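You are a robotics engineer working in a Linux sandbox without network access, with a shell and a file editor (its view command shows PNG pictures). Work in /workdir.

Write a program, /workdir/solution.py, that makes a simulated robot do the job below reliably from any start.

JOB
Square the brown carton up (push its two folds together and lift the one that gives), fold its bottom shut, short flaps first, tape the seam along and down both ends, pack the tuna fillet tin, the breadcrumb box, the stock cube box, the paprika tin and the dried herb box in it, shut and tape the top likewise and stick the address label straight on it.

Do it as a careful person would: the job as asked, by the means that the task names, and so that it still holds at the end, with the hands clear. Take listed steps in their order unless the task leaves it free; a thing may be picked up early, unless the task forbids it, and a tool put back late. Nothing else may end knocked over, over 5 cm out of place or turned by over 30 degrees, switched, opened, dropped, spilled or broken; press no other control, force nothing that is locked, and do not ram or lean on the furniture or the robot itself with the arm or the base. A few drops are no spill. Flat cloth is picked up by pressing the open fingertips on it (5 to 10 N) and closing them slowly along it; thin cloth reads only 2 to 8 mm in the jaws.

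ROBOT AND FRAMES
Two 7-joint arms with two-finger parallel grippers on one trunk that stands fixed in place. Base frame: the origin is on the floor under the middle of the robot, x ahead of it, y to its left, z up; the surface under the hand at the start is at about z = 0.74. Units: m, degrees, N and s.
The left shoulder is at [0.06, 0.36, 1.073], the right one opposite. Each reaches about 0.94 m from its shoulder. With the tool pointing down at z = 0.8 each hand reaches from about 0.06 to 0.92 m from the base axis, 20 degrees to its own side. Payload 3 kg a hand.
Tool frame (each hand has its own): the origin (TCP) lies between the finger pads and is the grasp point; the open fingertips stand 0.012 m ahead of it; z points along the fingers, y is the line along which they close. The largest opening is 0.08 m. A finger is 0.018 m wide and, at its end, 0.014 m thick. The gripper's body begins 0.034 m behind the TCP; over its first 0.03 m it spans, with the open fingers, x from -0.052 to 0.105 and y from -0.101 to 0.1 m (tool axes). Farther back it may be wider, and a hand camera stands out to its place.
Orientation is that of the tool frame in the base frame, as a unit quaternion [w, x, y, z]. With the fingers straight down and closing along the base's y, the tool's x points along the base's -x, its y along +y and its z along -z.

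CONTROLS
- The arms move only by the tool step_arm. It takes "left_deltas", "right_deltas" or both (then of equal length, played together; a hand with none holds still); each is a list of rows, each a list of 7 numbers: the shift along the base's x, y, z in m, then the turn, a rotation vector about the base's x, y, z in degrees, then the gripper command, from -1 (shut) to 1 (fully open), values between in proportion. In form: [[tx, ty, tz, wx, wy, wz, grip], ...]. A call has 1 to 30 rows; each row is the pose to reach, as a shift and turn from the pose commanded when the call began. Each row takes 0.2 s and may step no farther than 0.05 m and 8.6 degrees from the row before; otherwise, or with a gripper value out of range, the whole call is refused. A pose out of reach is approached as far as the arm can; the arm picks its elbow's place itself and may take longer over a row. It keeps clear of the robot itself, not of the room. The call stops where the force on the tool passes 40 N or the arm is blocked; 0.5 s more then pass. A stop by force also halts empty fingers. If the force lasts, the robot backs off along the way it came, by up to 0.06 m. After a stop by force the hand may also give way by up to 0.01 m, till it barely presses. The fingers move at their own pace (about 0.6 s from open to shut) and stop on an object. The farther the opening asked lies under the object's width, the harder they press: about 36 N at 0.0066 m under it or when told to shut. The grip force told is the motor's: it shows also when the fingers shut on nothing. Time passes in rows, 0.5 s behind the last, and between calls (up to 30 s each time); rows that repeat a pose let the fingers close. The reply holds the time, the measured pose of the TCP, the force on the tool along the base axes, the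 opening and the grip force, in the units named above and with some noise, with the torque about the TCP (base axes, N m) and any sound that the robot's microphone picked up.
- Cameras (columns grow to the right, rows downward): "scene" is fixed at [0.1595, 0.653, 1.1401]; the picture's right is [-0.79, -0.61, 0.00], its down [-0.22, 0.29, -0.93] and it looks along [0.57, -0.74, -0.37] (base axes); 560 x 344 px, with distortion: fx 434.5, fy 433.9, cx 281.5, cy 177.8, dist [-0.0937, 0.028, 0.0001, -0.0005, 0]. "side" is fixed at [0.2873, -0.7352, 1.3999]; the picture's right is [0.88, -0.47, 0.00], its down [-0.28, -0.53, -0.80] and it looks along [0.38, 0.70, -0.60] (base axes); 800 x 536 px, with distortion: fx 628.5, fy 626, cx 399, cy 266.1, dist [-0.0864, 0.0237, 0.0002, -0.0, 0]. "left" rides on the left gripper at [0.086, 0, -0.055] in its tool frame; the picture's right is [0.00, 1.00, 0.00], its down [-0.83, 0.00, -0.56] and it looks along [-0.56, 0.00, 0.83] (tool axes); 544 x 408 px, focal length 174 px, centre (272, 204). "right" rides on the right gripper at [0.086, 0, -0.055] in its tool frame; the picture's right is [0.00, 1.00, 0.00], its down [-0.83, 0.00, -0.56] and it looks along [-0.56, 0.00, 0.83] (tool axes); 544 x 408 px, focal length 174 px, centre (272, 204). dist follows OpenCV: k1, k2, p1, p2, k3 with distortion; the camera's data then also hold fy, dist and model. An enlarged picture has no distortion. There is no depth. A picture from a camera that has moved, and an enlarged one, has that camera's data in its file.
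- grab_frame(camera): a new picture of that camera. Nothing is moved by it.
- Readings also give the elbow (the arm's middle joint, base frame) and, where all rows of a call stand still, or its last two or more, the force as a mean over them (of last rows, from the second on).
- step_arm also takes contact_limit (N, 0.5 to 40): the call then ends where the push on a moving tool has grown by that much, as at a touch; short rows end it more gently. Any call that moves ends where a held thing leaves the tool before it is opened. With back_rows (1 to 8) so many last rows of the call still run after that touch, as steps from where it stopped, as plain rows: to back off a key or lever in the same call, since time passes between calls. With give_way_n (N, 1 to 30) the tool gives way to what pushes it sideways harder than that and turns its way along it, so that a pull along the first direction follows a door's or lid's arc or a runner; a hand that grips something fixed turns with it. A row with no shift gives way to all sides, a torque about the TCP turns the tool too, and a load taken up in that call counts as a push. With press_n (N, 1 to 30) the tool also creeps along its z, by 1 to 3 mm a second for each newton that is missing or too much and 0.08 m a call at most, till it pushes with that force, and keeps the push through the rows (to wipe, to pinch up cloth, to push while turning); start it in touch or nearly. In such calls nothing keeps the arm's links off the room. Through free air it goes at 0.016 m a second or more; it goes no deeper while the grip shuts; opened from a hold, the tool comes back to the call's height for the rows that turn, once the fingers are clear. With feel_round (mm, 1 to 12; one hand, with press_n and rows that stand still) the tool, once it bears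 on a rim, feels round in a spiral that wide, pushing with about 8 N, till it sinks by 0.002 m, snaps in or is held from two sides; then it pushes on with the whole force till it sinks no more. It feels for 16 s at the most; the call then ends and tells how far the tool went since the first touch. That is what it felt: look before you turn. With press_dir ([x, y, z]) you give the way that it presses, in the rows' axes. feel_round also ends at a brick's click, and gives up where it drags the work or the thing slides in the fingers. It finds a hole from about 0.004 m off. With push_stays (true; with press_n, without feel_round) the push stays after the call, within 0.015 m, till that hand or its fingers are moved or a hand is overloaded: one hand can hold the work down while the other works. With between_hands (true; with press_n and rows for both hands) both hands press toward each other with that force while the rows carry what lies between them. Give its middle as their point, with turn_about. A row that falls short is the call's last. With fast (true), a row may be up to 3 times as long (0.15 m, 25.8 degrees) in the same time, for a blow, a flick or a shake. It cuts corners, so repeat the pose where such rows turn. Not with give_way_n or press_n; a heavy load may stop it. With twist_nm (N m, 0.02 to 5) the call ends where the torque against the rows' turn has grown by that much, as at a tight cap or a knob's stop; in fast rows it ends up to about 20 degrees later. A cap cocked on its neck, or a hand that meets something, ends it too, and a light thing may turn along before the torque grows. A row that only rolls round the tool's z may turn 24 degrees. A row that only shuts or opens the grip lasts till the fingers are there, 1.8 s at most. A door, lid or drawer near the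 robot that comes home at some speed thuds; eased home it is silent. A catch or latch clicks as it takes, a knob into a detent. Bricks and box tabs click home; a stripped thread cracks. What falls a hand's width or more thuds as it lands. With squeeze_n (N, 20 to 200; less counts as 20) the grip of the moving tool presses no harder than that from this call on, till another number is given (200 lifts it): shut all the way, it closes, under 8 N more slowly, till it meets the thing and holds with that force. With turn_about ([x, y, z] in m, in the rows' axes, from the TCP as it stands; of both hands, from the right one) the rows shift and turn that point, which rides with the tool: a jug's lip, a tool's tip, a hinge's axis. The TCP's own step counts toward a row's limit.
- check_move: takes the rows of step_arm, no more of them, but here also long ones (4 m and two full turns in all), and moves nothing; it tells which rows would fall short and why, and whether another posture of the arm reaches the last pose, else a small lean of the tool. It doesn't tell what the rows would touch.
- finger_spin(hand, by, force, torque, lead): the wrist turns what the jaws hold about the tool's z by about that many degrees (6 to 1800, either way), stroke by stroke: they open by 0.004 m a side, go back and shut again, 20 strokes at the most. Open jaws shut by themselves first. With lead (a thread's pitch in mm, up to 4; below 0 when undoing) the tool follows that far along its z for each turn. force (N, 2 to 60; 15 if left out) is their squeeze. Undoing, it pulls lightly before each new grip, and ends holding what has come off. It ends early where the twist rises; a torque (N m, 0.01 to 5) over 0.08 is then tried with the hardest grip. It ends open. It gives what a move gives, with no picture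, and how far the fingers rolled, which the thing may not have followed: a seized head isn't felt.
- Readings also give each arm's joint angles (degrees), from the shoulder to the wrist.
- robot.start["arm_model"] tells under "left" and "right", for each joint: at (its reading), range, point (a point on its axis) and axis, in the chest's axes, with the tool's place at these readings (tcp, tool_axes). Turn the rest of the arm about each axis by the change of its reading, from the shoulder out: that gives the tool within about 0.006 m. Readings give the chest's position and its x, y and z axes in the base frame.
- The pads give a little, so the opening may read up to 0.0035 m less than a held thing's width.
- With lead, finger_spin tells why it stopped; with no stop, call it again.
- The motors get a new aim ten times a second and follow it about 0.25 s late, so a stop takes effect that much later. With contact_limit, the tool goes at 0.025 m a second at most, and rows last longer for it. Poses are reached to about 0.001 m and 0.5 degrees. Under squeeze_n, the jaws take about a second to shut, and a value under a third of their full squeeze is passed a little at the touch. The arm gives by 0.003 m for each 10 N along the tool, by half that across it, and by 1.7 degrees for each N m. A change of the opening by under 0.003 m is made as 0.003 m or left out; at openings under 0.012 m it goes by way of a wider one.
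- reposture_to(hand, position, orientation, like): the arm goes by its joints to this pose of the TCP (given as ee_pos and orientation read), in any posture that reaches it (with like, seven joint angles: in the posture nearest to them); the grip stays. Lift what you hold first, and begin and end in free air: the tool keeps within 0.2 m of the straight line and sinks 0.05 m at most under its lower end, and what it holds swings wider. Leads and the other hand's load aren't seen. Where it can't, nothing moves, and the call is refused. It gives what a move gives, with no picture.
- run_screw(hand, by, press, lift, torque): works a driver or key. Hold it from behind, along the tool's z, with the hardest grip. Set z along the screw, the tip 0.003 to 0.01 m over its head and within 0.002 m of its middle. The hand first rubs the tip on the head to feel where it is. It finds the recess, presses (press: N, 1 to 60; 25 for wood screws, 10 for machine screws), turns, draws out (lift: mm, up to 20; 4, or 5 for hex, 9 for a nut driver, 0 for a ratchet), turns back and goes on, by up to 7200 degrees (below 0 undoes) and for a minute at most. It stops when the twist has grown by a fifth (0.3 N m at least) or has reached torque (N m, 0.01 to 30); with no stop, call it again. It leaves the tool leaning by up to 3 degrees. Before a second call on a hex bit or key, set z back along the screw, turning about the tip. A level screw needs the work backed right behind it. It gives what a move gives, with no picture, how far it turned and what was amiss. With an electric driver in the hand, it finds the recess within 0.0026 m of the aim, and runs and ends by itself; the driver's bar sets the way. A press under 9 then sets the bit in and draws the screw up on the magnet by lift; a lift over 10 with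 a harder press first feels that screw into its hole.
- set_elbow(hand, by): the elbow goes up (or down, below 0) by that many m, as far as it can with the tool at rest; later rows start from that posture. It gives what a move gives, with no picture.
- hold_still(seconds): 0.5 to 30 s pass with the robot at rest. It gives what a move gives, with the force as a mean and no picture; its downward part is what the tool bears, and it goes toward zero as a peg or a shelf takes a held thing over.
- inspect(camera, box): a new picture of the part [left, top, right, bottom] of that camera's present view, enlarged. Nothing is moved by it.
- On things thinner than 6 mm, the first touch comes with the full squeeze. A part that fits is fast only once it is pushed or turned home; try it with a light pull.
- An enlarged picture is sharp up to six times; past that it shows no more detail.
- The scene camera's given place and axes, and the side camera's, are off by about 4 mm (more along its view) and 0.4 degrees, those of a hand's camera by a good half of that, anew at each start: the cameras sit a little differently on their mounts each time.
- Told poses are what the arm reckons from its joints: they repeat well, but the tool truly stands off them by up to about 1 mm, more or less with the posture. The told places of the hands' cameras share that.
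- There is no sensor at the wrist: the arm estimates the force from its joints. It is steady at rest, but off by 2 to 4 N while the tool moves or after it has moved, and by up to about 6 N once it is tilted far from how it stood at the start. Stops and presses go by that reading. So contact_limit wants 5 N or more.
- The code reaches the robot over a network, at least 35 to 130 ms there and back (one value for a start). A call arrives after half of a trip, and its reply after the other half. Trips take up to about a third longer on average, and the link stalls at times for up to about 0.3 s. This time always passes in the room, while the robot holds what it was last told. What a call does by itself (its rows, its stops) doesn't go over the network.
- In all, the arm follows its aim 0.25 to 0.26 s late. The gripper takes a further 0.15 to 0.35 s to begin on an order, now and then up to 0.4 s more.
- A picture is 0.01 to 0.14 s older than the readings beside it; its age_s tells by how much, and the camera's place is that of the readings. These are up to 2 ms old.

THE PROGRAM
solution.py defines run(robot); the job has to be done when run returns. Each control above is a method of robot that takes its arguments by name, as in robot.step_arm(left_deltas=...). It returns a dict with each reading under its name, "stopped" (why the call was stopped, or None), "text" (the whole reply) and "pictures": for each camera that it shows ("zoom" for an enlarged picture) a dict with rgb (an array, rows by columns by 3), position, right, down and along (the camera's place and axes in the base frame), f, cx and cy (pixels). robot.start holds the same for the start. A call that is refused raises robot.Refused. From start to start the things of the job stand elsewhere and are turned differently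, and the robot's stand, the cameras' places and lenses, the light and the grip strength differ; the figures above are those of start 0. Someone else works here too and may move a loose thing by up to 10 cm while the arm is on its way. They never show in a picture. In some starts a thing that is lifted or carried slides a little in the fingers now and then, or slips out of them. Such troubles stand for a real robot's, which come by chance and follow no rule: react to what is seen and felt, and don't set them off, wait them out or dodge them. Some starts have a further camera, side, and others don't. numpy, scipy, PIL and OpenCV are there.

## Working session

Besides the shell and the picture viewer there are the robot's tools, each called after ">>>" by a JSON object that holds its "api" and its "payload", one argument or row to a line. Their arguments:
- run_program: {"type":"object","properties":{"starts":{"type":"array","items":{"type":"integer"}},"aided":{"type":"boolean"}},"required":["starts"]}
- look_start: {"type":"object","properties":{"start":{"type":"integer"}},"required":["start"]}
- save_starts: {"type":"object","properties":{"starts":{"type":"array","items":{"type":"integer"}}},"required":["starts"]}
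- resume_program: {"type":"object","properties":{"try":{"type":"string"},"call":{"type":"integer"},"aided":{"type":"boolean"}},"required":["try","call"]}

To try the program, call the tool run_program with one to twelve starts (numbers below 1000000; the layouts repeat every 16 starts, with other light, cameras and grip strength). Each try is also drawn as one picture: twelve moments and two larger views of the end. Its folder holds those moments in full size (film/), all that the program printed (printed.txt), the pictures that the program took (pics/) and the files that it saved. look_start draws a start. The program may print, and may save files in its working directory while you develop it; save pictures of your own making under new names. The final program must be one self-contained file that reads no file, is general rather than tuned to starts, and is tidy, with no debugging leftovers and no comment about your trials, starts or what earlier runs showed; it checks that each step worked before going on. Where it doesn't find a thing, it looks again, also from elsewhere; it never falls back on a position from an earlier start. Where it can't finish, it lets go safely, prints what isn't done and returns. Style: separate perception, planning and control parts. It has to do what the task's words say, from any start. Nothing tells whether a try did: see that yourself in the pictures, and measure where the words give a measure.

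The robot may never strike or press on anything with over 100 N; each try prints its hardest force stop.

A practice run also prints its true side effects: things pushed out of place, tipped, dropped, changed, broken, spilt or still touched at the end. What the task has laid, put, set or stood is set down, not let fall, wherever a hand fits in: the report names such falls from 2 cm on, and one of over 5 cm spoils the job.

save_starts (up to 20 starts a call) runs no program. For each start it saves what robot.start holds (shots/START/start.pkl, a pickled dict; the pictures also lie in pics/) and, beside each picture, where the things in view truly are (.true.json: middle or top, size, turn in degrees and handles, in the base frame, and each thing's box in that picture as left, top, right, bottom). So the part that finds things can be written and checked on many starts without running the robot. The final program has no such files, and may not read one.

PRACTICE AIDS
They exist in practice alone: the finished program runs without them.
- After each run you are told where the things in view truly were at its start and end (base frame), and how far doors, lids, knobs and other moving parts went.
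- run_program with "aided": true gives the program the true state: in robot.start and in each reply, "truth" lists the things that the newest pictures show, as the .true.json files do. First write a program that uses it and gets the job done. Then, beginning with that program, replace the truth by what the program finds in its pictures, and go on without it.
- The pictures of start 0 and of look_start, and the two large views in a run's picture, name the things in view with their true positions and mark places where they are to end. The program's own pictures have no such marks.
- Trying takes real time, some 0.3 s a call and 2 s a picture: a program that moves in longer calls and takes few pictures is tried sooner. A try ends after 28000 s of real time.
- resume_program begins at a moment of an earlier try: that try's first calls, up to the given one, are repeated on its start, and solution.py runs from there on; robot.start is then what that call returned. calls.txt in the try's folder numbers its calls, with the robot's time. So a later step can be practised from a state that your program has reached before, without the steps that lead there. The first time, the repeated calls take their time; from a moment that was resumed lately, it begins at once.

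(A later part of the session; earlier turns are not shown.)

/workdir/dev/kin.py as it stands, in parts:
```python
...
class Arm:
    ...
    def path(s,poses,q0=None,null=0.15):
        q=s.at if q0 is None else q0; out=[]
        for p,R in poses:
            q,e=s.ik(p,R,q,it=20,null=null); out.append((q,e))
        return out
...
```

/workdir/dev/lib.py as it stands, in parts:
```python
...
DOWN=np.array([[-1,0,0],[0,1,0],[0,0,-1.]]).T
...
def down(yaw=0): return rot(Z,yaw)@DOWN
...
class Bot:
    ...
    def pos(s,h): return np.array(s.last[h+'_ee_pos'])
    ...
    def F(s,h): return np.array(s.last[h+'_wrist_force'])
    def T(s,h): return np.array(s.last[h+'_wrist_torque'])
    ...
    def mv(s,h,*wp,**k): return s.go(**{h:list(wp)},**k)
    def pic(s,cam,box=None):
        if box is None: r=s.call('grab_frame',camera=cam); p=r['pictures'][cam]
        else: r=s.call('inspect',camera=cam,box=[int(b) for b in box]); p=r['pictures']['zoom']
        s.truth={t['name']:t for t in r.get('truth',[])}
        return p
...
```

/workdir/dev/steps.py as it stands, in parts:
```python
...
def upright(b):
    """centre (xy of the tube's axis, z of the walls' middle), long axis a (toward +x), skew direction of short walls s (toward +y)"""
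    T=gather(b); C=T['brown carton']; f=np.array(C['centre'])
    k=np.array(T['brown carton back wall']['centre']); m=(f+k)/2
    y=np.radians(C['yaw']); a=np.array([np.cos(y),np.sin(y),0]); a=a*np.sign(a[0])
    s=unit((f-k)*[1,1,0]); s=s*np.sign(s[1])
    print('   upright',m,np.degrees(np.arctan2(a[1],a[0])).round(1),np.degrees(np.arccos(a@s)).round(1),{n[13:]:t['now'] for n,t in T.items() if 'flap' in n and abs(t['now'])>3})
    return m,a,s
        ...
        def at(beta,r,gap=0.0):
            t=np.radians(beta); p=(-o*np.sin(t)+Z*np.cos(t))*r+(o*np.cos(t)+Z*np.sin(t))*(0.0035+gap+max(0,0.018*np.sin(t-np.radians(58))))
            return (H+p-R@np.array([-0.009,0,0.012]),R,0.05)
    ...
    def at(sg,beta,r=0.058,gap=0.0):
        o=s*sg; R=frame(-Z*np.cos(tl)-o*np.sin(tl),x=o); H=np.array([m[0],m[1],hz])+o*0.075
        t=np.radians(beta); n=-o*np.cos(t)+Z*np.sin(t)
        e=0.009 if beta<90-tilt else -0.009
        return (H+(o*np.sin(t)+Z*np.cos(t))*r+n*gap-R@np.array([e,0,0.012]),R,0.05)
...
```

```bash
cd /workdir; cat dev/steps.py; echo ------; cat runs/028_start0/solution.py; echo -----; cat runs/029_start0/solution.py; ls runs/029_start0/pics; cat runs/029_start0/printed.txt | tail -30
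```

```text
from lib import *
MAT=0.742
def slide(b,c,u,goal,h='right'):
    """goal = where the front wall's centre is to be, carton along -y"""
    yaw=np.degrees(np.arctan2(u[1],u[0]))+90
    m=c+u*0.075
    b.mv(h,(m+Z*0.06,down(yaw),0.08),(m+Z*0.027,))
    b.mv(h,(None,),press_n=6,hold=8)
    b.mv(h,(np.array([goal[0],goal[1]-0.075,b.pos(h)[2]]),down(0.06*-yaw)),press_n=6,v=0.01,w=2)
    b.mv(h,(b.pos(h)+Z*0.1,))
def edge_tool(u,side,tilt,cam=1):
    z=-Z*np.cos(np.radians(tilt))-side*u*np.sin(np.radians(tilt))
    return frame(z,x=side*u*cam)
def edge_tcp(edge,R,cam=1): return edge-R@np.array([-0.009*cam,0,0.012])
def square(b,c,u,w,top=152,log=lambda t:None):
    RL=edge_tool(u,-1,7); RR=edge_tool(u,1,20,-1)
    pl=edge_tcp(c-u*0.11+Z*0.004,RL); pr=edge_tcp(c+u*0.26+Z*0.0075,RR,-1)
    b.go([(pl-u*0.012+Z*0.12,RL,0.04),(pl-u*0.012+Z*0.01,)],[(pr+u*0.015+Z*0.12,RR,0.04),(pr+u*0.015+Z*0.01,)])
    k=0.016
    b.go([(pl-u*0.012,),(pl,),(pl+u*k,)],[(pr+u*0.015,),(pr,),(pr-u*k,)],v=0.004,hold=2); log('pushed')
    d=lambda th: u*np.cos(np.radians(th))+Z*np.sin(np.radians(th))
    p0=pr-0.15*d(2)
    b.go([(pl+u*k,)],[(p0+0.15*d(th)-u*k,) for th in (4,6,8,10,13,16,20)],v=0.003); log(20)
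    def both(th,kl=0.004,kr=0.004,ax=0.0):
        sh=0.15*(np.cos(np.radians(20))-np.cos(np.radians(th)))
        t=np.interp(th,[50,84],[7,26]); R=edge_tool(u,-1,t)
        return (edge_tcp(c+u*(sh-0.11+kl)+Z*(0.0045+0.018*np.sin(np.radians(t))),R),R),(p0+(0.15-ax)*d(th)+u*(sh-kr),)
    W=[both(t) for t in range(24,67,6)]+[both(t,0.002,0.002,0.002) for t in(72,78)]+[both(84,0.002,0.002,0.005)]
    b.go([x[0] for x in W],[x[1] for x in W],v=0.01,hold=1); log(84)
    pl=b.cmd['left'][0]
    b.mv('left',(pl-u*0.012+Z*0.003,),(pl-u*0.05+Z*0.1,),(pl-u*0.3+Z*0.28,down(0))); log('left away')
    H=both(84,kr=0,ax=0)[1][0]-0.15*d(84)
    def over(A,ax):
        b.mv('right',*[(H+(0.15-np.interp(t,[100,125],ax))*d(t),) for t in A],v=0.015,hold=1); log(A[-1])
    over(list(range(90,top-3,6))+[top],[0.005,0.007])
    over(list(range(top-6,77,-6)),[-0.003,0.005])
    b.mv('right',(b.pos('right')+u*0.03+Z*0.05,)); log('released')
def hinges(b,cam='scene',P=(0.66,-0.2,0.85),half=0.3,tag=''):
    b.at(cam,np.array(P),half); T=b.truth; C=T.get('brown carton',{})
    o={''.join(w[0].upper()+(w[1] if w in('back','bottom') else '') for w in k.split()[2:4]):t['now'] for k,t in T.items() if k.startswith('brown carton') and 'now' in t}
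    print(b.n,tag,'FL',b.F('left'),'FR',b.F('right'),'C',C.get('centre'),C.get('yaw'),C.get('tilt'),' '.join(f'{k}={v:g}' for k,v in sorted(o.items()) if abs(v)>0.5),(b.last['stopped'] or '')[:90])
    return T
def stand(b,c,u,w,goal,log=lambda t:None):
    """c front wall centre on mat"""
    hinge=c+u*0.012-w*0.0455+Z*0.153
    def tool(p): return frame(w*np.sin(np.radians(p))-Z*np.cos(np.radians(p)),x=u)
    R=tool(60); P=hinge-R[:,2]*0.063; n=w*0.5+Z*0.866
    b.mv('right',(P+Z*0.15,down(0),0.08),(P+Z*0.14,down(80)),(P-R[:,2]*0.08+Z*0.06,R,0.08),(P-R[:,2]*0.05-n*0.015,),(P-n*0.015,))
    b.mv('right',(P-n*0.01,None,0.03),(P,None,0.0),v=0.003,hold=3); log('pinched')
    # turn about the far lower edge, which slides toward the robot
    far=c+u*0.012+w*0.1205
    W=[]
    for a in range(10,91,10):
        Q=rot(-u,a); p=np.interp(a,[0,30,90],[60,60,0])
        H=far-w*0.2*a/90+Z*0.012*min(1,a/20)+Q@(hinge-far); R=tool(p)
        W.append((H-R[:,2]*0.063,R))
    b.mv('right',*W[:4]); log(40)
    b.mv('right',*W[4:],hold=1); log(90)
    R=down(6); P=np.array([goal[0],goal[1]-0.076,MAT+0.241-0.010])
    b.mv('right',(P+Z*0.025,R),hold=1); log('turned')
    b.mv('right',(P,),v=0.005,hold=1); log('down')
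    b.mv('right',(None,None,0.04),hold=3); b.mv('right',(P+Z*0.06,)); log('let go')
def gather(b,P=(0.67,-0.17,0.87)):
    T={}
    for cam in('scene','side'):
        b.at(cam,np.array(P),0.3); T.update(b.truth)
    return T
def upright(b):
    """centre (xy of the tube's axis, z of the walls' middle), long axis a (toward +x), skew direction of short walls s (toward +y)"""
    T=gather(b); C=T['brown carton']; f=np.array(C['centre'])
    k=np.array(T['brown carton back wall']['centre']); m=(f+k)/2
    y=np.radians(C['yaw']); a=np.array([np.cos(y),np.sin(y),0]); a=a*np.sign(a[0])
    s=unit((f-k)*[1,1,0]); s=s*np.sign(s[1])
    print('   upright',m,np.degrees(np.arctan2(a[1],a[0])).round(1),np.degrees(np.arccos(a@s)).round(1),{n[13:]:t['now'] for n,t in T.items() if 'flap' in n and abs(t['now'])>3})
    return m,a,s
def short_flap(b,h,H,n,a,side,top=130,log=lambda t:None,e=0.02):
    """H hinge middle (inner face), n inward, a long axis, side = unit vector toward which the camera points"""
    m=unit(n+a*np.sign(a@n)); R=frame(-Z,x=side-m*np.dot(side,m)); s=np.cross(Z,n); off=-s*np.sign(s@side)*e
    def tip(beta,pre=1):
        t=np.radians(beta); r=0.075 if beta<=90 else 0.061
        p=(n*np.sin(t)+Z*np.cos(t))*r+(-n*np.cos(t)+Z*np.sin(t))*0.0035
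        return (H+off+p+Z*(0.012-pre*np.interp(beta,[15,35],[0.0025,0]))+n*(0 if beta<=90 else 0.014),)
    s0=tip(0)[0]
    b.mv(h,(s0+Z*0.04,R,0.0),(s0+Z*0.008,),hold=2)
    b.mv(h,(s0,),*[tip(t) for t in (5,10,15,22,30,40,50,60,70,80,90,100,110,120,130,135) if t<=top],v=0.006,hold=1); log(top)
    b.mv(h,*[tip(t) for t in (120,110,100,90,80,70,60)],v=0.012)
    p=b.cmd[h][0]; b.mv(h,(p+Z*0.09,)); log('up')
def long_flaps(b,m,a,hz,start=0,log=lambda t:None):
    s=np.cross(Z,a); W={}
    for h,sg in(('left',1),('right',-1)):
        o=s*sg; R=frame(-Z*np.cos(np.radians(32))-o*np.sin(np.radians(32)),x=o); H=np.array([m[0],m[1],hz])+o*0.075
        def at(beta,r,gap=0.0):
            t=np.radians(beta); p=(-o*np.sin(t)+Z*np.cos(t))*r+(o*np.cos(t)+Z*np.sin(t))*(0.0035+gap+max(0,0.018*np.sin(t-np.radians(58))))
            return (H+p-R@np.array([-0.009,0,0.012]),R,0.05)
        p=at(start,0.06,0.015)
        W[h]=[[(p[0]+Z*0.08+o*0.03,R,0.05),p],[at(t,np.interp(t,[30,90],[0.06,0.048])) for t in range(start,91,10)],[at(t,0.05) for t in(70,50,35,20)],[(at(20,0.06)[0]+o*0.12+Z*0.08,)]]
    for i,v in enumerate((0.04,0.008,0.015,0.04)):
        b.go(W['left'][i],W['right'][i],v=v,hold=2 if i==1 else 0); log(i)
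def splay(b,m,a,hz,tops=(70,),log=lambda t:None,tilt=20):
    s=np.cross(Z,a); tl=np.radians(tilt)
    def at(sg,beta,r=0.058,gap=0.0):
        o=s*sg; R=frame(-Z*np.cos(tl)-o*np.sin(tl),x=o); H=np.array([m[0],m[1],hz])+o*0.075
        t=np.radians(beta); n=-o*np.cos(t)+Z*np.sin(t)
        e=0.009 if beta<90-tilt else -0.009
        return (H+(o*np.sin(t)+Z*np.cos(t))*r+n*gap-R@np.array([e,0,0.012]),R,0.05)
    def go(f,**k): b.go(f(1),f(-1),**k)
    go(lambda g:[(at(g,0,gap=0.012)[0]+Z*0.07,)+at(g,0)[1:],at(g,0,gap=0.012)])
    cur=0
    for top in tops:
        go(lambda g:[at(g,t,0.058 if t<90-tilt else 0.05) for t in list(range(cur,top,10))+[top]],v=0.008,hold=1); log(top)
        cur=max(0,int(0.73*top-45))
        go(lambda g:[at(g,t,0.055) for t in range(top-10,cur-1,-10)],v=0.015,hold=1); log('rest')
        if b.last['stopped']: break
    go(lambda g:[(b.cmd['left' if g>0 else 'right'][0]+Z*0.08+s*g*0.02,)])

def long_flap(b,h,m,a,hz,start,tilt=45,log=lambda t:None):
    o=np.cross(Z,a)*(1 if h=='left' else -1); tl=np.radians(tilt)
    R=frame(-Z*np.cos(tl)-o*np.sin(tl),x=o); H=np.array([m[0],m[1],hz])+o*0.075
    def at(beta,r,gap=0.0):
        t=np.radians(beta); p=(-o*np.sin(t)+Z*np.cos(t))*r+(o*np.cos(t)+Z*np.sin(t))*(0.0035+gap+max(0,0.018*np.sin(t-np.radians(90-tilt))))
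        return (H+p-R@np.array([-0.009,0,0.012]),R,0.06)
    p=at(start-18,0.06)
    b.mv(h,(p[0]+Z*0.12+o*0.05,R,0.06),(p[0]+o*0.05,),p)
    b.mv(h,*[at(t,0.06) for t in range(int(start)-10,30,10)],at(30,0.06),v=0.012,hold=1); log(30)
    b.mv(h,*[at(t,0.06) for t in range(40,81,10)],at(90,0.06),v=0.008,hold=1); log(90)
    return at
def close_long(b,m,a,hz,start,log=lambda t:None):
    s=np.cross(Z,a); P=np.array([m[0],m[1],hz+0.012])-s*0.04; R=frame(-Z,x=-s)
    b.mv('right',(P+Z*0.1,R,0.08),(P+Z*0.04,)); b.mv('right',(P-Z*0.001,),v=0.008,hold=1); log('held')
    atl=long_flap(b,'left',m,a,hz,start,45,log)
    b.mv('right',(P+Z*0.12,),(P+Z*0.12-s*0.15,)); log('out')
    atr=long_flap(b,'right',m,a,hz,start,45,log)
    b.go([atl(t,0.06) for t in(75,60,45,30)],[atr(t,0.06) for t in(75,60,45,30)],v=0.015)
    b.go((b.cmd['left'][0]+s*0.08+Z*0.08,),(b.cmd['right'][0]-s*0.08+Z*0.08,)); log('free')
------
import sys; sys.path.insert(0,'/workdir/dev')
from steps import *
def run(robot):
    b=Bot(robot); b.verbose=False; log=lambda t: hinges(b,tag=t)
    b.go((np.array([0.65,0.05,1.08]),down(-80)),(b.pos('right')+Z*0.03-Y*0.05,down(80)))
    m,a,s=upright(b)
    splay(b,m,a,m[2]+0.0455,(80,))
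    b.mv('left',(np.array([0.6,0.2,1.1]),))
    for e in (-1,1):
        m,a,s=upright(b); n=np.cross(Z,s); n=-e*n*np.sign(n@a)
        short_flap(b,'right',m+a*e*0.11+Z*0.042,n,a,-Y,125,log)
    m,a,s=upright(b)
    close_long(b,m,a,m[2]+0.0455,-42,log)
    upright(b)
-----
import sys; sys.path.insert(0,'/workdir/dev')
from steps import *
def gunpose(roller,phi):
    t=np.radians(phi); gx=np.array([-np.cos(t),0,np.sin(t)]); gz=-Y; gy=np.cross(gz,gx); G=np.column_stack([gx,gy,gz])
    return roller+G@np.array([-0.1805,0.036,0.005]), G@DOWN
def run(robot):
    b=Bot(robot); b.verbose=True
    g=np.array([0.70,-0.551,0.766])
    b.go((np.array([0.6,0.15,1.05]),down(0),0.08),(g+Z*0.22,down(0),0.05))
    b.mv('right',(g+Z*0.04,)); b.mv('right',(g,),v=0.01,hold=1)
    b.mv('right',(None,None,0.0),hold=5)
    b.mv('right',(g+Z*0.03,),v=0.005,hold=3); b.state('side',g,0.25)
    b.mv('right',(g+Z*0.25,)); b.call('hold_still',seconds=1); b.show(); b.state('side',g+Z*0.25,0.25)
    b.mv('right',gunpose(np.array([0.72,-0.36,0.90]),-95),hold=2); b.state('side',b.pos('right')-Z*0.08,0.25);  b.state('scene',b.pos('right')-Z*0.08,0.2); b.pic('right')
    print(b.truth.get('red tape gun'),b.last['right_joint angles'])
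104_zoom.json
104_zoom.png
112_zoom.json
112_zoom.png
115_zoom.json
115_zoom.png
118_zoom.json
118_zoom.png
119_zoom.json
119_zoom.png
120_right.json
120_right.png
[1] t=140.8  |l p[0.6002 0.149  1.0488] F[0.2 0.9 0.1] T[-0.18 -0.16  0.1 ] o0.0799 g0.0 |r p[ 0.6993 -0.5509  0.9864] F[ 0.   1.6 -1.4] T[-0.04  0.07 -0.08] o0.05 g0.0
[2] t=142.4  |r p[ 0.7004 -0.5518  0.8067] F[0.2 0.3 0.7] T[0.   0.15 0.03] o0.05 g0.0
[3] t=143.9  |r p[ 0.7    -0.5512  0.7657] F[0.4 0.1 0. ] T[0.14 0.09 0.04] o0.05 g0.0
[4] t=146.2  |r p[ 0.6999 -0.5512  0.7656] F[ 1.2  0.  -0.1] T[ 0.1   0.34 -0.01] o0.022 g35.8
[5] t=148.6  |r p[ 0.6995 -0.5511  0.796 ] F[ 1.   0.9 -5.6] T[-0.18  0.37 -0.06] o0.022 g35.7
    STATE  BaTF=0.5 BaW=92.4 C[0.663, -0.113, 0.863] yaw-179.0 tilt90 FBoF=47.3 red tape gun[0.736, -0.535, 0.799] yaw0.0 tilt0
[7] t=150.6  |r p[ 0.6994 -0.5513  1.0163] F[ 0.1  0.9 -3.9] T[-0.06  0.35 -0.05] o0.022 g35.7
[8] t=152.1  |l p[0.6002 0.1489 1.049 ] F[-0.8  0.4  0.7] T[-0.07 -0.13  0.02] o0.0799 g0.0 |r p[ 0.6997 -0.5512  1.016 ] F[-0.1  0.8 -4.3] T[-0.05  0.35 -0.05] o0.022 g36.4
    STATE  BaBoF=40.8 BaW=92.4 C[0.663, -0.113, 0.863] yaw-179.0 tilt90 FBoF=47.3 red tape gun[0.737, -0.535, 1.019] yaw0.0 tilt0
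[10] t=156.4  |r p[ 0.7398 -0.3656  1.0823] F[ 0.1  0.7 -5.2] T[ 0.09  0.06 -0.17] o0.022 g35.6
    STATE  BaBoF=40.8 BaTF=0.5 BaW=92.4 C[0.663, -0.113, 0.863] yaw-179.0 tilt90 FBoF=47.3 LBoF=88.6 LW=87.6 RBoF=88.4 red tape gun[0.761, -0.37, 1.046] yaw2.0 tilt90
    STATE  BaBoF=40.8 BaTF=0.5 BaW=92.4 C[0.663, -0.113, 0.863] yaw-179.0 tilt90 FBoF=47.3 LBoF=88.6 LW=87.6 RBoF=88.4 red tape gun[0.761, -0.37, 1.046] yaw2.0 tilt90
{'name': 'red tape gun', 'centre': [0.761, -0.37, 1.046], 'size': [0.307, 0.125, 0.058], 'yaw': 2.0, 'tilt': 90, 'foot_top_z': [0.887, 1.204], 'handles': [[0.735, -0.37, 1.137]]} [-22.0, 41.2, 3.8, 80.0, 77.9, 105.0, 52.5]
```

```bash
cd /workdir; python mont.py v/a.png 2 800 runs/029_start0/pics/112_zoom.png runs/029_start0/pics/118_zoom.png runs/029_start0/pics/119_zoom.png runs/029_start0/pics/120_right.png; cat mont.py; cat dev/kin.py; ls runs; ls pics | head
```

```text
import sys, glob
from PIL import Image, ImageDraw
def montage(files, out, cols=4, w=480, labels=None):
    ims=[Image.open(f).convert('RGB') for f in files]
    h=max(int(i.height*w/i.width) for i in ims)
    rows=(len(ims)+cols-1)//cols
    M=Image.new('RGB',(cols*w,rows*h))
    for k,i in enumerate(ims):
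        i=i.resize((w,int(i.height*w/i.width)),Image.LANCZOS)
        ImageDraw.Draw(i).text((3,3),labels[k] if labels else '/'.join(files[k].split('/')[-3:]),fill=(255,255,0))
        M.paste(i,((k%cols)*w,(k//cols)*h))
    M.save(out)
if __name__=='__main__':
    montage(sys.argv[4:],sys.argv[1],int(sys.argv[2]),int(sys.argv[3]))
import numpy as np, pickle
from lib import *
S0=pickle.load(open('/workdir/shots/0/start.pkl','rb'))
def rodr(a,t):
    K=np.array([[0,-a[2],a[1]],[a[2],0,-a[0]],[-a[1],a[0],0]]); return np.eye(3)+np.sin(t)*K+(1-np.cos(t))*K@K
class Arm:
    def __init__(s,h,start=S0):
        m=start['arm_model'][h]; s.h=h; s.at=np.array(m['at']); s.rng=np.array(m['range']); o=np.array(start['chest position']); C=np.array(start['chest axes']).T
        s.pt=[o+C@np.array(p) for p in m['point']]; s.ax=[unit(C@np.array(a)) for a in m['axis']]
        s.p0=o+C@np.array(m['tcp']); s.R0=C@np.array(m['tool_axes']).T
    def fk(s,q,full=False):
        R=np.eye(3); t=np.zeros(3); P=[];A=[]
        for i in range(7):
            P.append(R@s.pt[i]+t); A.append(R@s.ax[i])
            Q=rodr(s.ax[i],np.radians(q[i]-s.at[i])); t=R@(s.pt[i]-Q@s.pt[i])+t; R=R@Q
        p=R@s.p0+t; Rt=R@s.R0
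        return (p,Rt,np.array(P),np.array(A)) if full else (p,Rt)
    def margin(s,q): return np.min(np.minimum(q-s.rng[:,0],s.rng[:,1]-q))
    def ik(s,p,R,q0,it=60,null=0.0):
        q=np.array(q0,float); mid=s.rng.mean(1); half=(s.rng[:,1]-s.rng[:,0])/2
        for k in range(it):
            pp,RR,P,A=s.fk(q,True)
            e=np.r_[p-pp,0.3*Rot.from_matrix(R@RR.T).as_rotvec()]
            if np.linalg.norm(e)<2e-4 and (null==0 or k>it-10): break
            J=np.vstack([np.cross(A,pp-P).T,0.3*A.T]); n=np.linalg.norm(e)
            if n>0.1: e=e*0.1/n
            Ji=J.T@np.linalg.inv(J@J.T+1e-4*np.eye(6)); dq=Ji@e
            if null and k<it-12:
                g=-((q-mid)/half)**7; dq=dq+(np.eye(7)-Ji@J)@g*null
            q=np.clip(q+np.degrees(dq),s.rng[:,0],s.rng[:,1])
        pp,RR=s.fk(q); return q,np.linalg.norm(p-pp)+0.3*np.linalg.norm(Rot.from_matrix(R@RR.T).as_rotvec())
    def all(s,p,R,n=20,seed=0):
        rg=np.random.default_rng(seed); out=[]
        for i in range(n):
            q0=s.at if i==0 else s.rng[:,0]+(s.rng[:,1]-s.rng[:,0])*(0.1+0.8*rg.random(7))
            q,e=s.ik(p,R,q0,null=0.3)
            if e<1e-3 and not any(np.abs(q-o).max()<15 for o in out): out.append(q)
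        return sorted(out,key=lambda q:-s.margin(q))
    def path(s,poses,q0=None,null=0.15):
        q=s.at if q0 is None else q0; out=[]
        for p,R in poses:
            q,e=s.ik(p,R,q,it=20,null=null); out.append((q,e))
        return out
def interp(wps,v=0.03,w=8):
    out=[wps[0]]
    for (p0,R0),(p1,R1) in zip(wps,wps[1:]):
        d=Rot.from_matrix(R1@R0.T).as_rotvec(); n=max(1,int(np.ceil(max(np.linalg.norm(p1-p0)/v,np.degrees(np.linalg.norm(d))/w))))
        out+=[(p0+(p1-p0)*i/n,Rot.from_rotvec(d*i/n).as_matrix()@R0) for i in range(1,n+1)]
    return out
ARM={h:Arm(h) for h in('left','right')}
002_start0
003_start0
004_start0
005_start0
006_start0
007_start0
008_start0
009_start0
010_start0
011_start0
012_start0
013_start0
014_start0
015_start0
016_start0
017_start0
018_start0
019_start0
020_start0
021_start0
022_start0
023_start0
024_start0
025_start0
026_start0
027_start0
028_start0
029_start0
```

View /workdir/v/a.png

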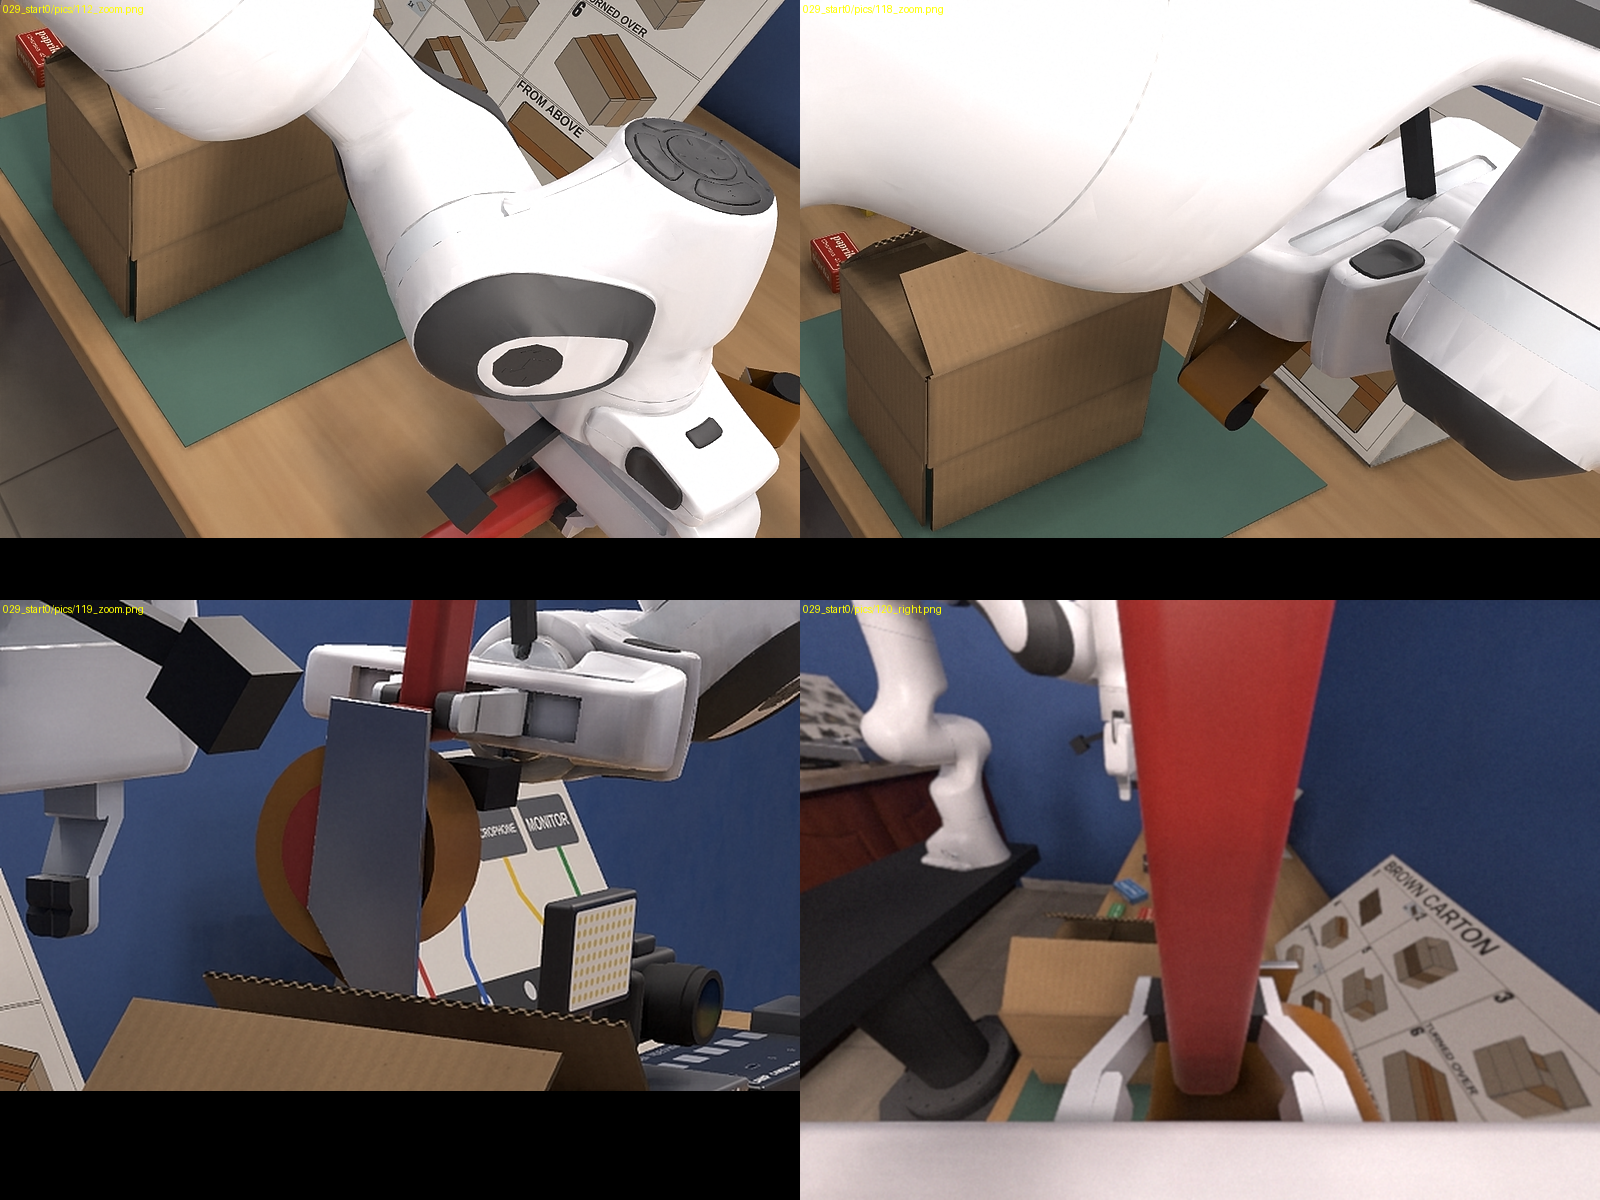

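```bash
cd /workdir; ls v; ls runs/002_start0/pics runs/003_start0/pics | head -80; cat shots/0/pics/*side*.true.json | python -c "
import json,sys
for t in json.load(sys.stdin): print(t)" 2>&1 | cut -c1-420
```

```text
a.png
right_a.png
side_a.png
runs/002_start0/pics:
000_left.json
000_left.png
000_right.json
000_right.png
000_scene.json
000_scene.png
000_side.json
000_side.png
001_zoom.json
001_zoom.png
002_zoom.json
002_zoom.png
003_zoom.json
003_zoom.png
004_zoom.json
004_zoom.png
005_zoom.json
005_zoom.png
006_zoom.json
006_zoom.png
007_zoom.json
007_zoom.png
009_right.json
009_right.png
010_zoom.json
010_zoom.png

runs/003_start0/pics:
000_left.json
000_left.png
000_right.json
000_right.png
000_scene.json
000_scene.png
000_side.json
000_side.png
002_right.json
002_right.png
003_zoom.json
003_zoom.png
004_zoom.json
004_zoom.png
005_zoom.json
005_zoom.png
006_zoom.json
006_zoom.png
009_right.json
009_right.png
010_zoom.json
010_zoom.png
011_zoom.json
011_zoom.png
013_zoom.json
013_zoom.png
017_zoom.json
017_zoom.png
018_zoom.json
018_zoom.png
019_zoom.json
019_zoom.png
021_zoom.json
021_zoom.png
time_s
things
```

```bash
cd /workdir; python mont.py v/a.png 4 400 runs/002_start0/pics/0*zoom.png runs/003_start0/pics/0*zoom.png; python -c "
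import json,glob
for t in json.load(open(glob.glob('shots/0/pics/*side*.true.json')[0]))['things']: print(t)" 2>&1 | cut -c1-420
```

```text
{'name': 'brown carton', 'centre': [0.739, -0.123, 0.744], 'size': [0.22, 0.091, 0.004], 'yaw': -105.0, 'tilt': 0, 'foot_top_z': [0.742, 0.745]}
{'name': 'tuna fillet tin', 'centre': [0.571, 0.208, 0.753], 'size': [0.1, 0.055, 0.027], 'yaw': 135.0, 'tilt': 0, 'foot_top_z': [0.74, 0.767], 'box': [264, 214, 315, 247]}
{'name': 'brown carton inside', 'top': [0.701, -0.113, 0.82], 'size': [0.208, 0.138], 'yaw': -105.0}
{'name': 'breadcrumb box', 'centre': [0.733, 0.211, 0.756], 'size': [0.088, 0.052, 0.032], 'yaw': 93.0, 'tilt': 0, 'foot_top_z': [0.74, 0.772], 'box': [385, 198, 393, 220]}
{'name': 'stock cube box', 'centre': [0.557, 0.097, 0.752], 'size': [0.068, 0.034, 0.024], 'yaw': -92.0, 'tilt': 0, 'foot_top_z': [0.74, 0.764], 'box': [292, 246, 325, 282]}
{'name': 'paprika tin', 'centre': [0.637, 0.083, 0.755], 'size': [0.066, 0.042, 0.03], 'yaw': -93.0, 'tilt': 0, 'foot_top_z': [0.74, 0.77]}
{'name': 'dried herb box', 'centre': [0.75, 0.07, 0.753], 'size': [0.06, 0.036, 0.026], 'yaw': -89.0, 'tilt': 0, 'foot_top_z': [0.74, 0.766], 'box': [397, 224, 431, 257]}
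{'name': 'address label', 'centre': [0.843, 0.168, 0.815], 'size': [0.076, 0.114, 0.0], 'yaw': -107.0, 'tilt': 0, 'foot_top_z': [0.814, 0.816], 'box': [398, 163, 465, 188]}
{'name': 'brown carton back bottom flap', 'centre': [0.621, -0.247, 0.753], 'handles': [[0.583, -0.274, 0.753]], 'moves': 'turns', 'axis': [-0.25, -0.97, 0.0], 'pivot': [0.657, -0.257, 0.753], 'now': 0.0, 'shut_open': [90.0, 0.0], 'box': [400, 325, 499, 450]}
{'name': 'brown carton right bottom flap', 'centre': [0.616, -0.282, 0.746], 'handles': [[0.593, -0.252, 0.746]], 'moves': 'turns', 'axis': [0.25, 0.97, -0.03], 'pivot': [0.652, -0.292, 0.746], 'now': -0.0, 'shut_open': [90.0, 0.0], 'box': [443, 438, 499, 452]}
{'name': 'brown carton front bottom flap', 'centre': [0.658, -0.102, 0.744], 'handles': [[0.638, -0.06, 0.744]], 'moves': 'turns', 'axis': [0.25, 0.97, 0.0], 'pivot': [0.695, -0.112, 0.744], 'now': 0.0, 'shut_open': [90.0, 0.0], 'box': [378, 278, 446, 370]}
{'name': 'slim hot pepper tuna can', 'centre': [0.605, 0.363, 0.768], 'size': [0.053, 0.053, 0.056], 'yaw': -65.0, 'tilt': 0, 'foot_top_z': [0.74, 0.796], 'box': [266, 163, 290, 200]}
{'name': 'brown carton left bottom flap', 'centre': [0.671, -0.069, 0.75], 'handles': [[0.636, -0.085, 0.751]], 'moves': 'turns', 'axis': [-0.25, -0.97, 0.03], 'pivot': [0.708, -0.079, 0.75], 'now': 0.0, 'shut_open': [90.0, 0.0], 'box': [380, 269, 449, 332]}
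{'name': 'brown carton back wall', 'centre': [0.702, -0.268, 0.753], 'moves': 'turns', 'axis': [-0.97, 0.25, 0.0], 'pivot': [0.674, -0.375, 0.751], 'now': 178.0, 'shut_open': [90.0, 0.0], 'box': [446, 314, 567, 440]}
{'name': 'brown carton right wall', 'centre': [0.693, -0.302, 0.746], 'moves': 'turns', 'axis': [-0.97, 0.25, 0.0], 'pivot': [0.712, -0.23, 0.745], 'now': 2.0, 'shut_open': [90.0, 0.0], 'box': [501, 426, 563, 442]}
{'name': 'slim sweet corn tuna can', 'centre': [0.605, 0.445, 0.768], 'size': [0.053, 0.053, 0.056], 'yaw': -125.0, 'tilt': 0, 'foot_top_z': [0.74, 0.796], 'box': [255, 168, 268, 183]}
```

View /workdir/v/a.png

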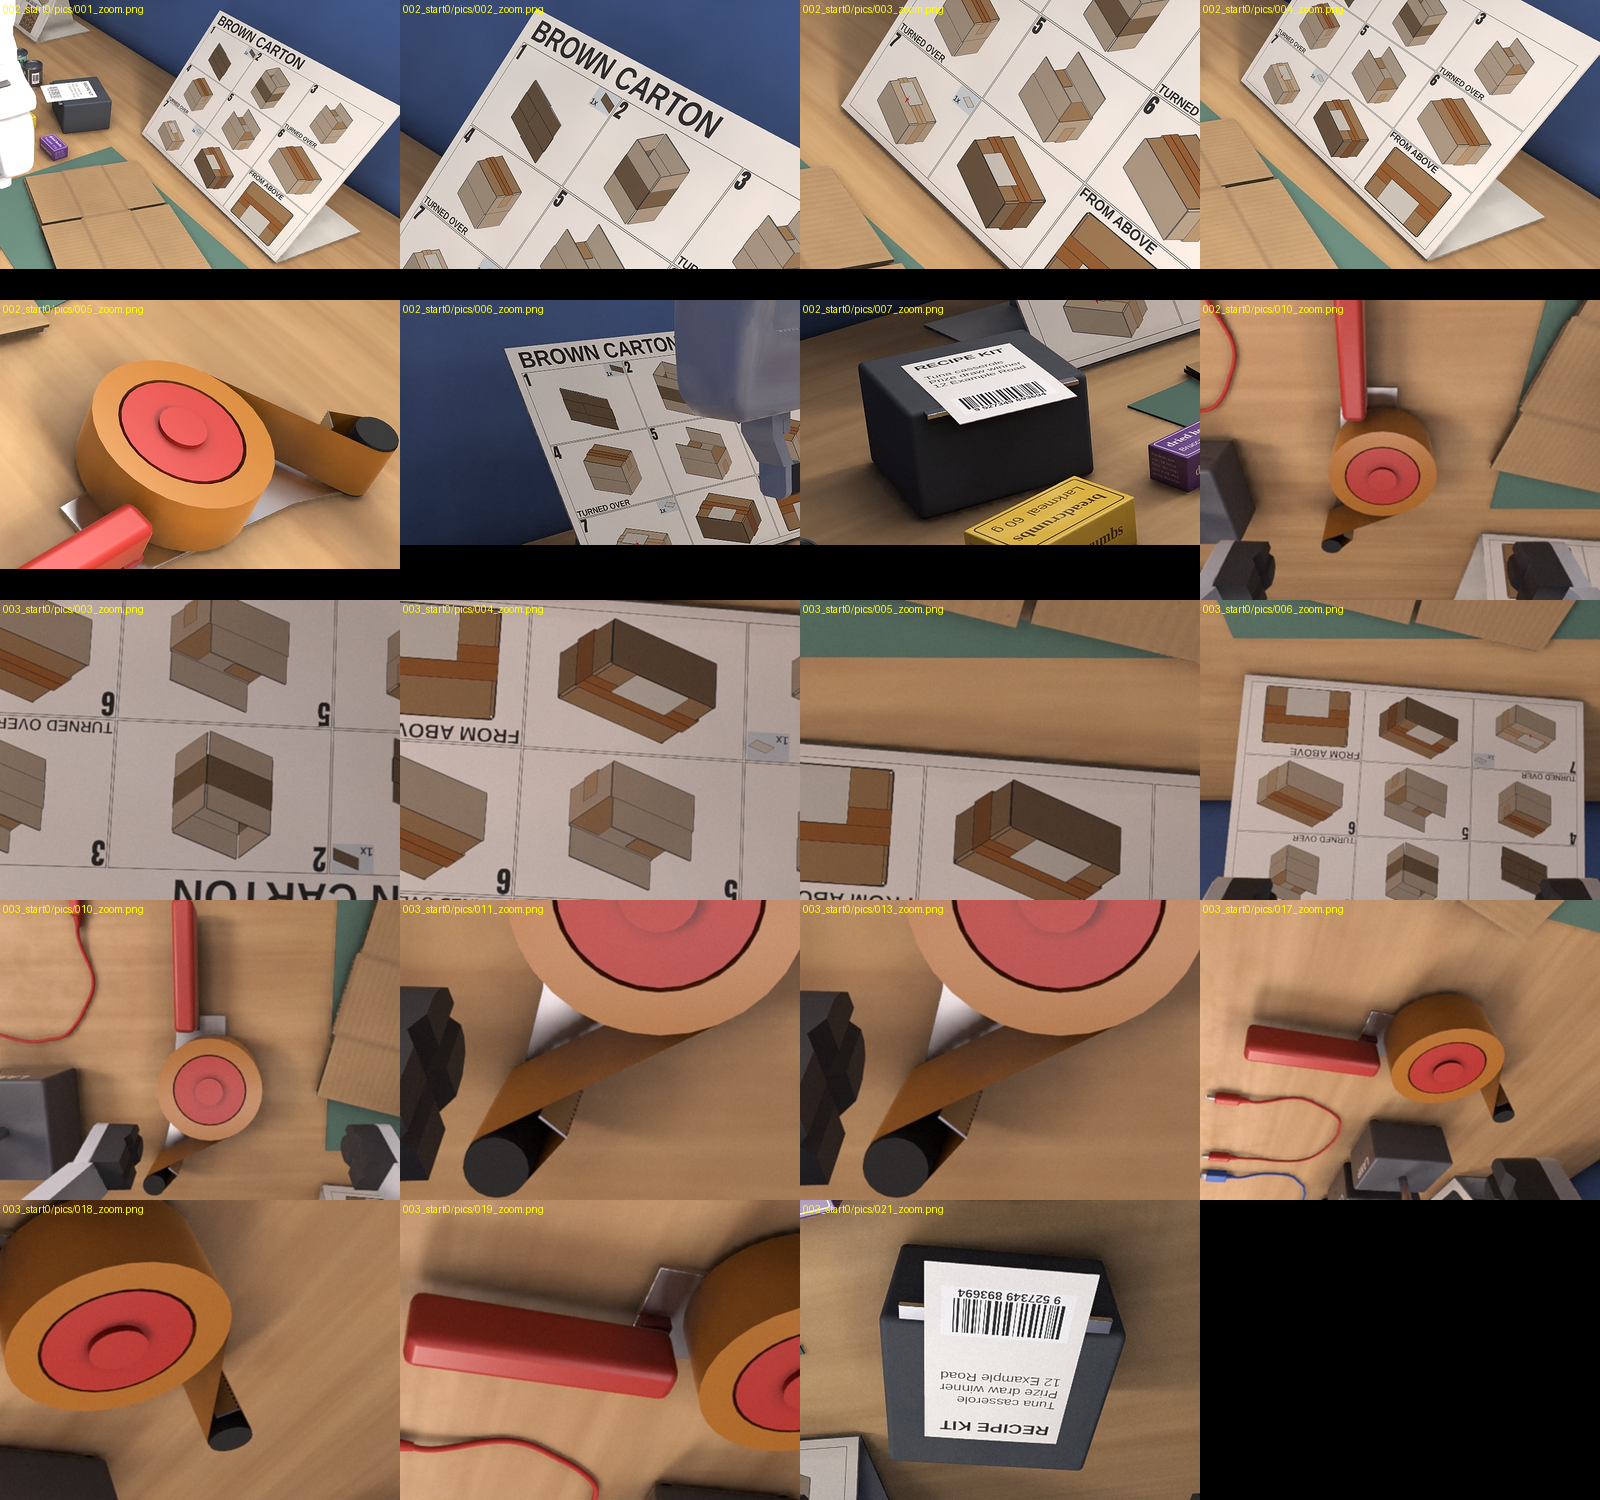

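```bash
cd /workdir; cat >> dev/steps.py <<'EOF'
def gunpose(roller,phi,a=X):
    t=np.radians(phi); gx=-a*np.cos(t)+Z*np.sin(t); gz=-np.cross(Z,a); gy=np.cross(gz,gx); G=np.column_stack([gx,gy,gz])
    return roller+G@np.array([-0.1805,0.036,0.005]), G@DOWN
def tapes(b,tag='',cam='scene',P=(0.66,-0.19,0.9),half=0.2):
    b.at(cam,np.array(P),half); T=b.truth; C=T.get('brown carton',{}); G=T.get('red tape gun',{})
    o={''.join(w[0].upper()+(w[1] if w in('back','bottom') else '') for w in k.split()[2:4]):t['now'] for k,t in T.items() if k.startswith('brown carton') and 'now' in t}
    print(b.n,tag,'FL',b.F('left'),'FR',b.F('right'),'TR',b.T('right'),'pR',b.pos('right'),'C',C.get('centre'),C.get('yaw'),C.get('tilt'),'G',G.get('centre'),G.get('tilt'),' '.join(f'{k}={v:g}' for k,v in sorted(o.items()) if abs(v)>0.5),(b.last['stopped'] or '')[:90],[l for l in b.last['text'].split('\n') if 'sound' in l.lower() or 'hear' in l.lower()])
    for k,t in T.items():
        if ('tape' in k and 'gun' not in k) or 'strip' in k: print('     ',t)
EOF
cat > solution.py <<'EOF'
import sys; sys.path.insert(0,'/workdir/dev')
from steps import *
def run(robot):
    b=Bot(robot); b.verbose=False; log=lambda t: tapes(b,t)
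    m,a,s=upright(b); top=m[2]+0.049; c=np.array([m[0],m[1],top]); yaw=np.degrees(np.arctan2(a[1],a[0]))
    P=c-a*0.085+Z*0.012
    b.mv('left',(P+Z*0.11,down(yaw),0.056),(P+Z*0.06,)); b.mv('left',(P+Z*0.004,),v=0.008); log('near')
    b.mv('left',(P-Z*0.002,),v=0.002,hold=2); log('held')
    far=c+a*(0.1135+0.012); s=np.cross(Z,a)
    g=lambda p,phi=-95:gunpose(p,phi,a)
    b.mv('right',g(far+a*0.012-s*0.15+Z*0.03),g(far+a*0.012+Z*0.03),g(far+a*0.012-Z*0.045),hold=1); log('behind')
    for d in (0.004,0.0,-0.002,-0.004):
        b.mv('right',g(far+a*d-Z*0.045),v=0.003,hold=2); log(d)
    b.mv('right',g(far-a*0.004-Z*0.02),v=0.005,hold=2); log('up1')
    b.mv('right',g(far-a*0.004),v=0.005,hold=2); log('up2')
    e=c+a*0.1135
    b.mv('right',*[g(e+0.009*(a*np.cos(t)+Z*np.sin(t))) for t in np.radians([20,45,70,90])],v=0.004,hold=2); log('edge')
    b.mv('right',g(e-a*0.03+Z*0.009),v=0.005,hold=2); log('top1')
    b.mv('right',g(e-a*0.06+Z*0.009),v=0.005,hold=2); log('top2')
    tapes(b,'side','side'); b.pic('left'); b.pic('right')
EOF
```

```text
(no output)
```

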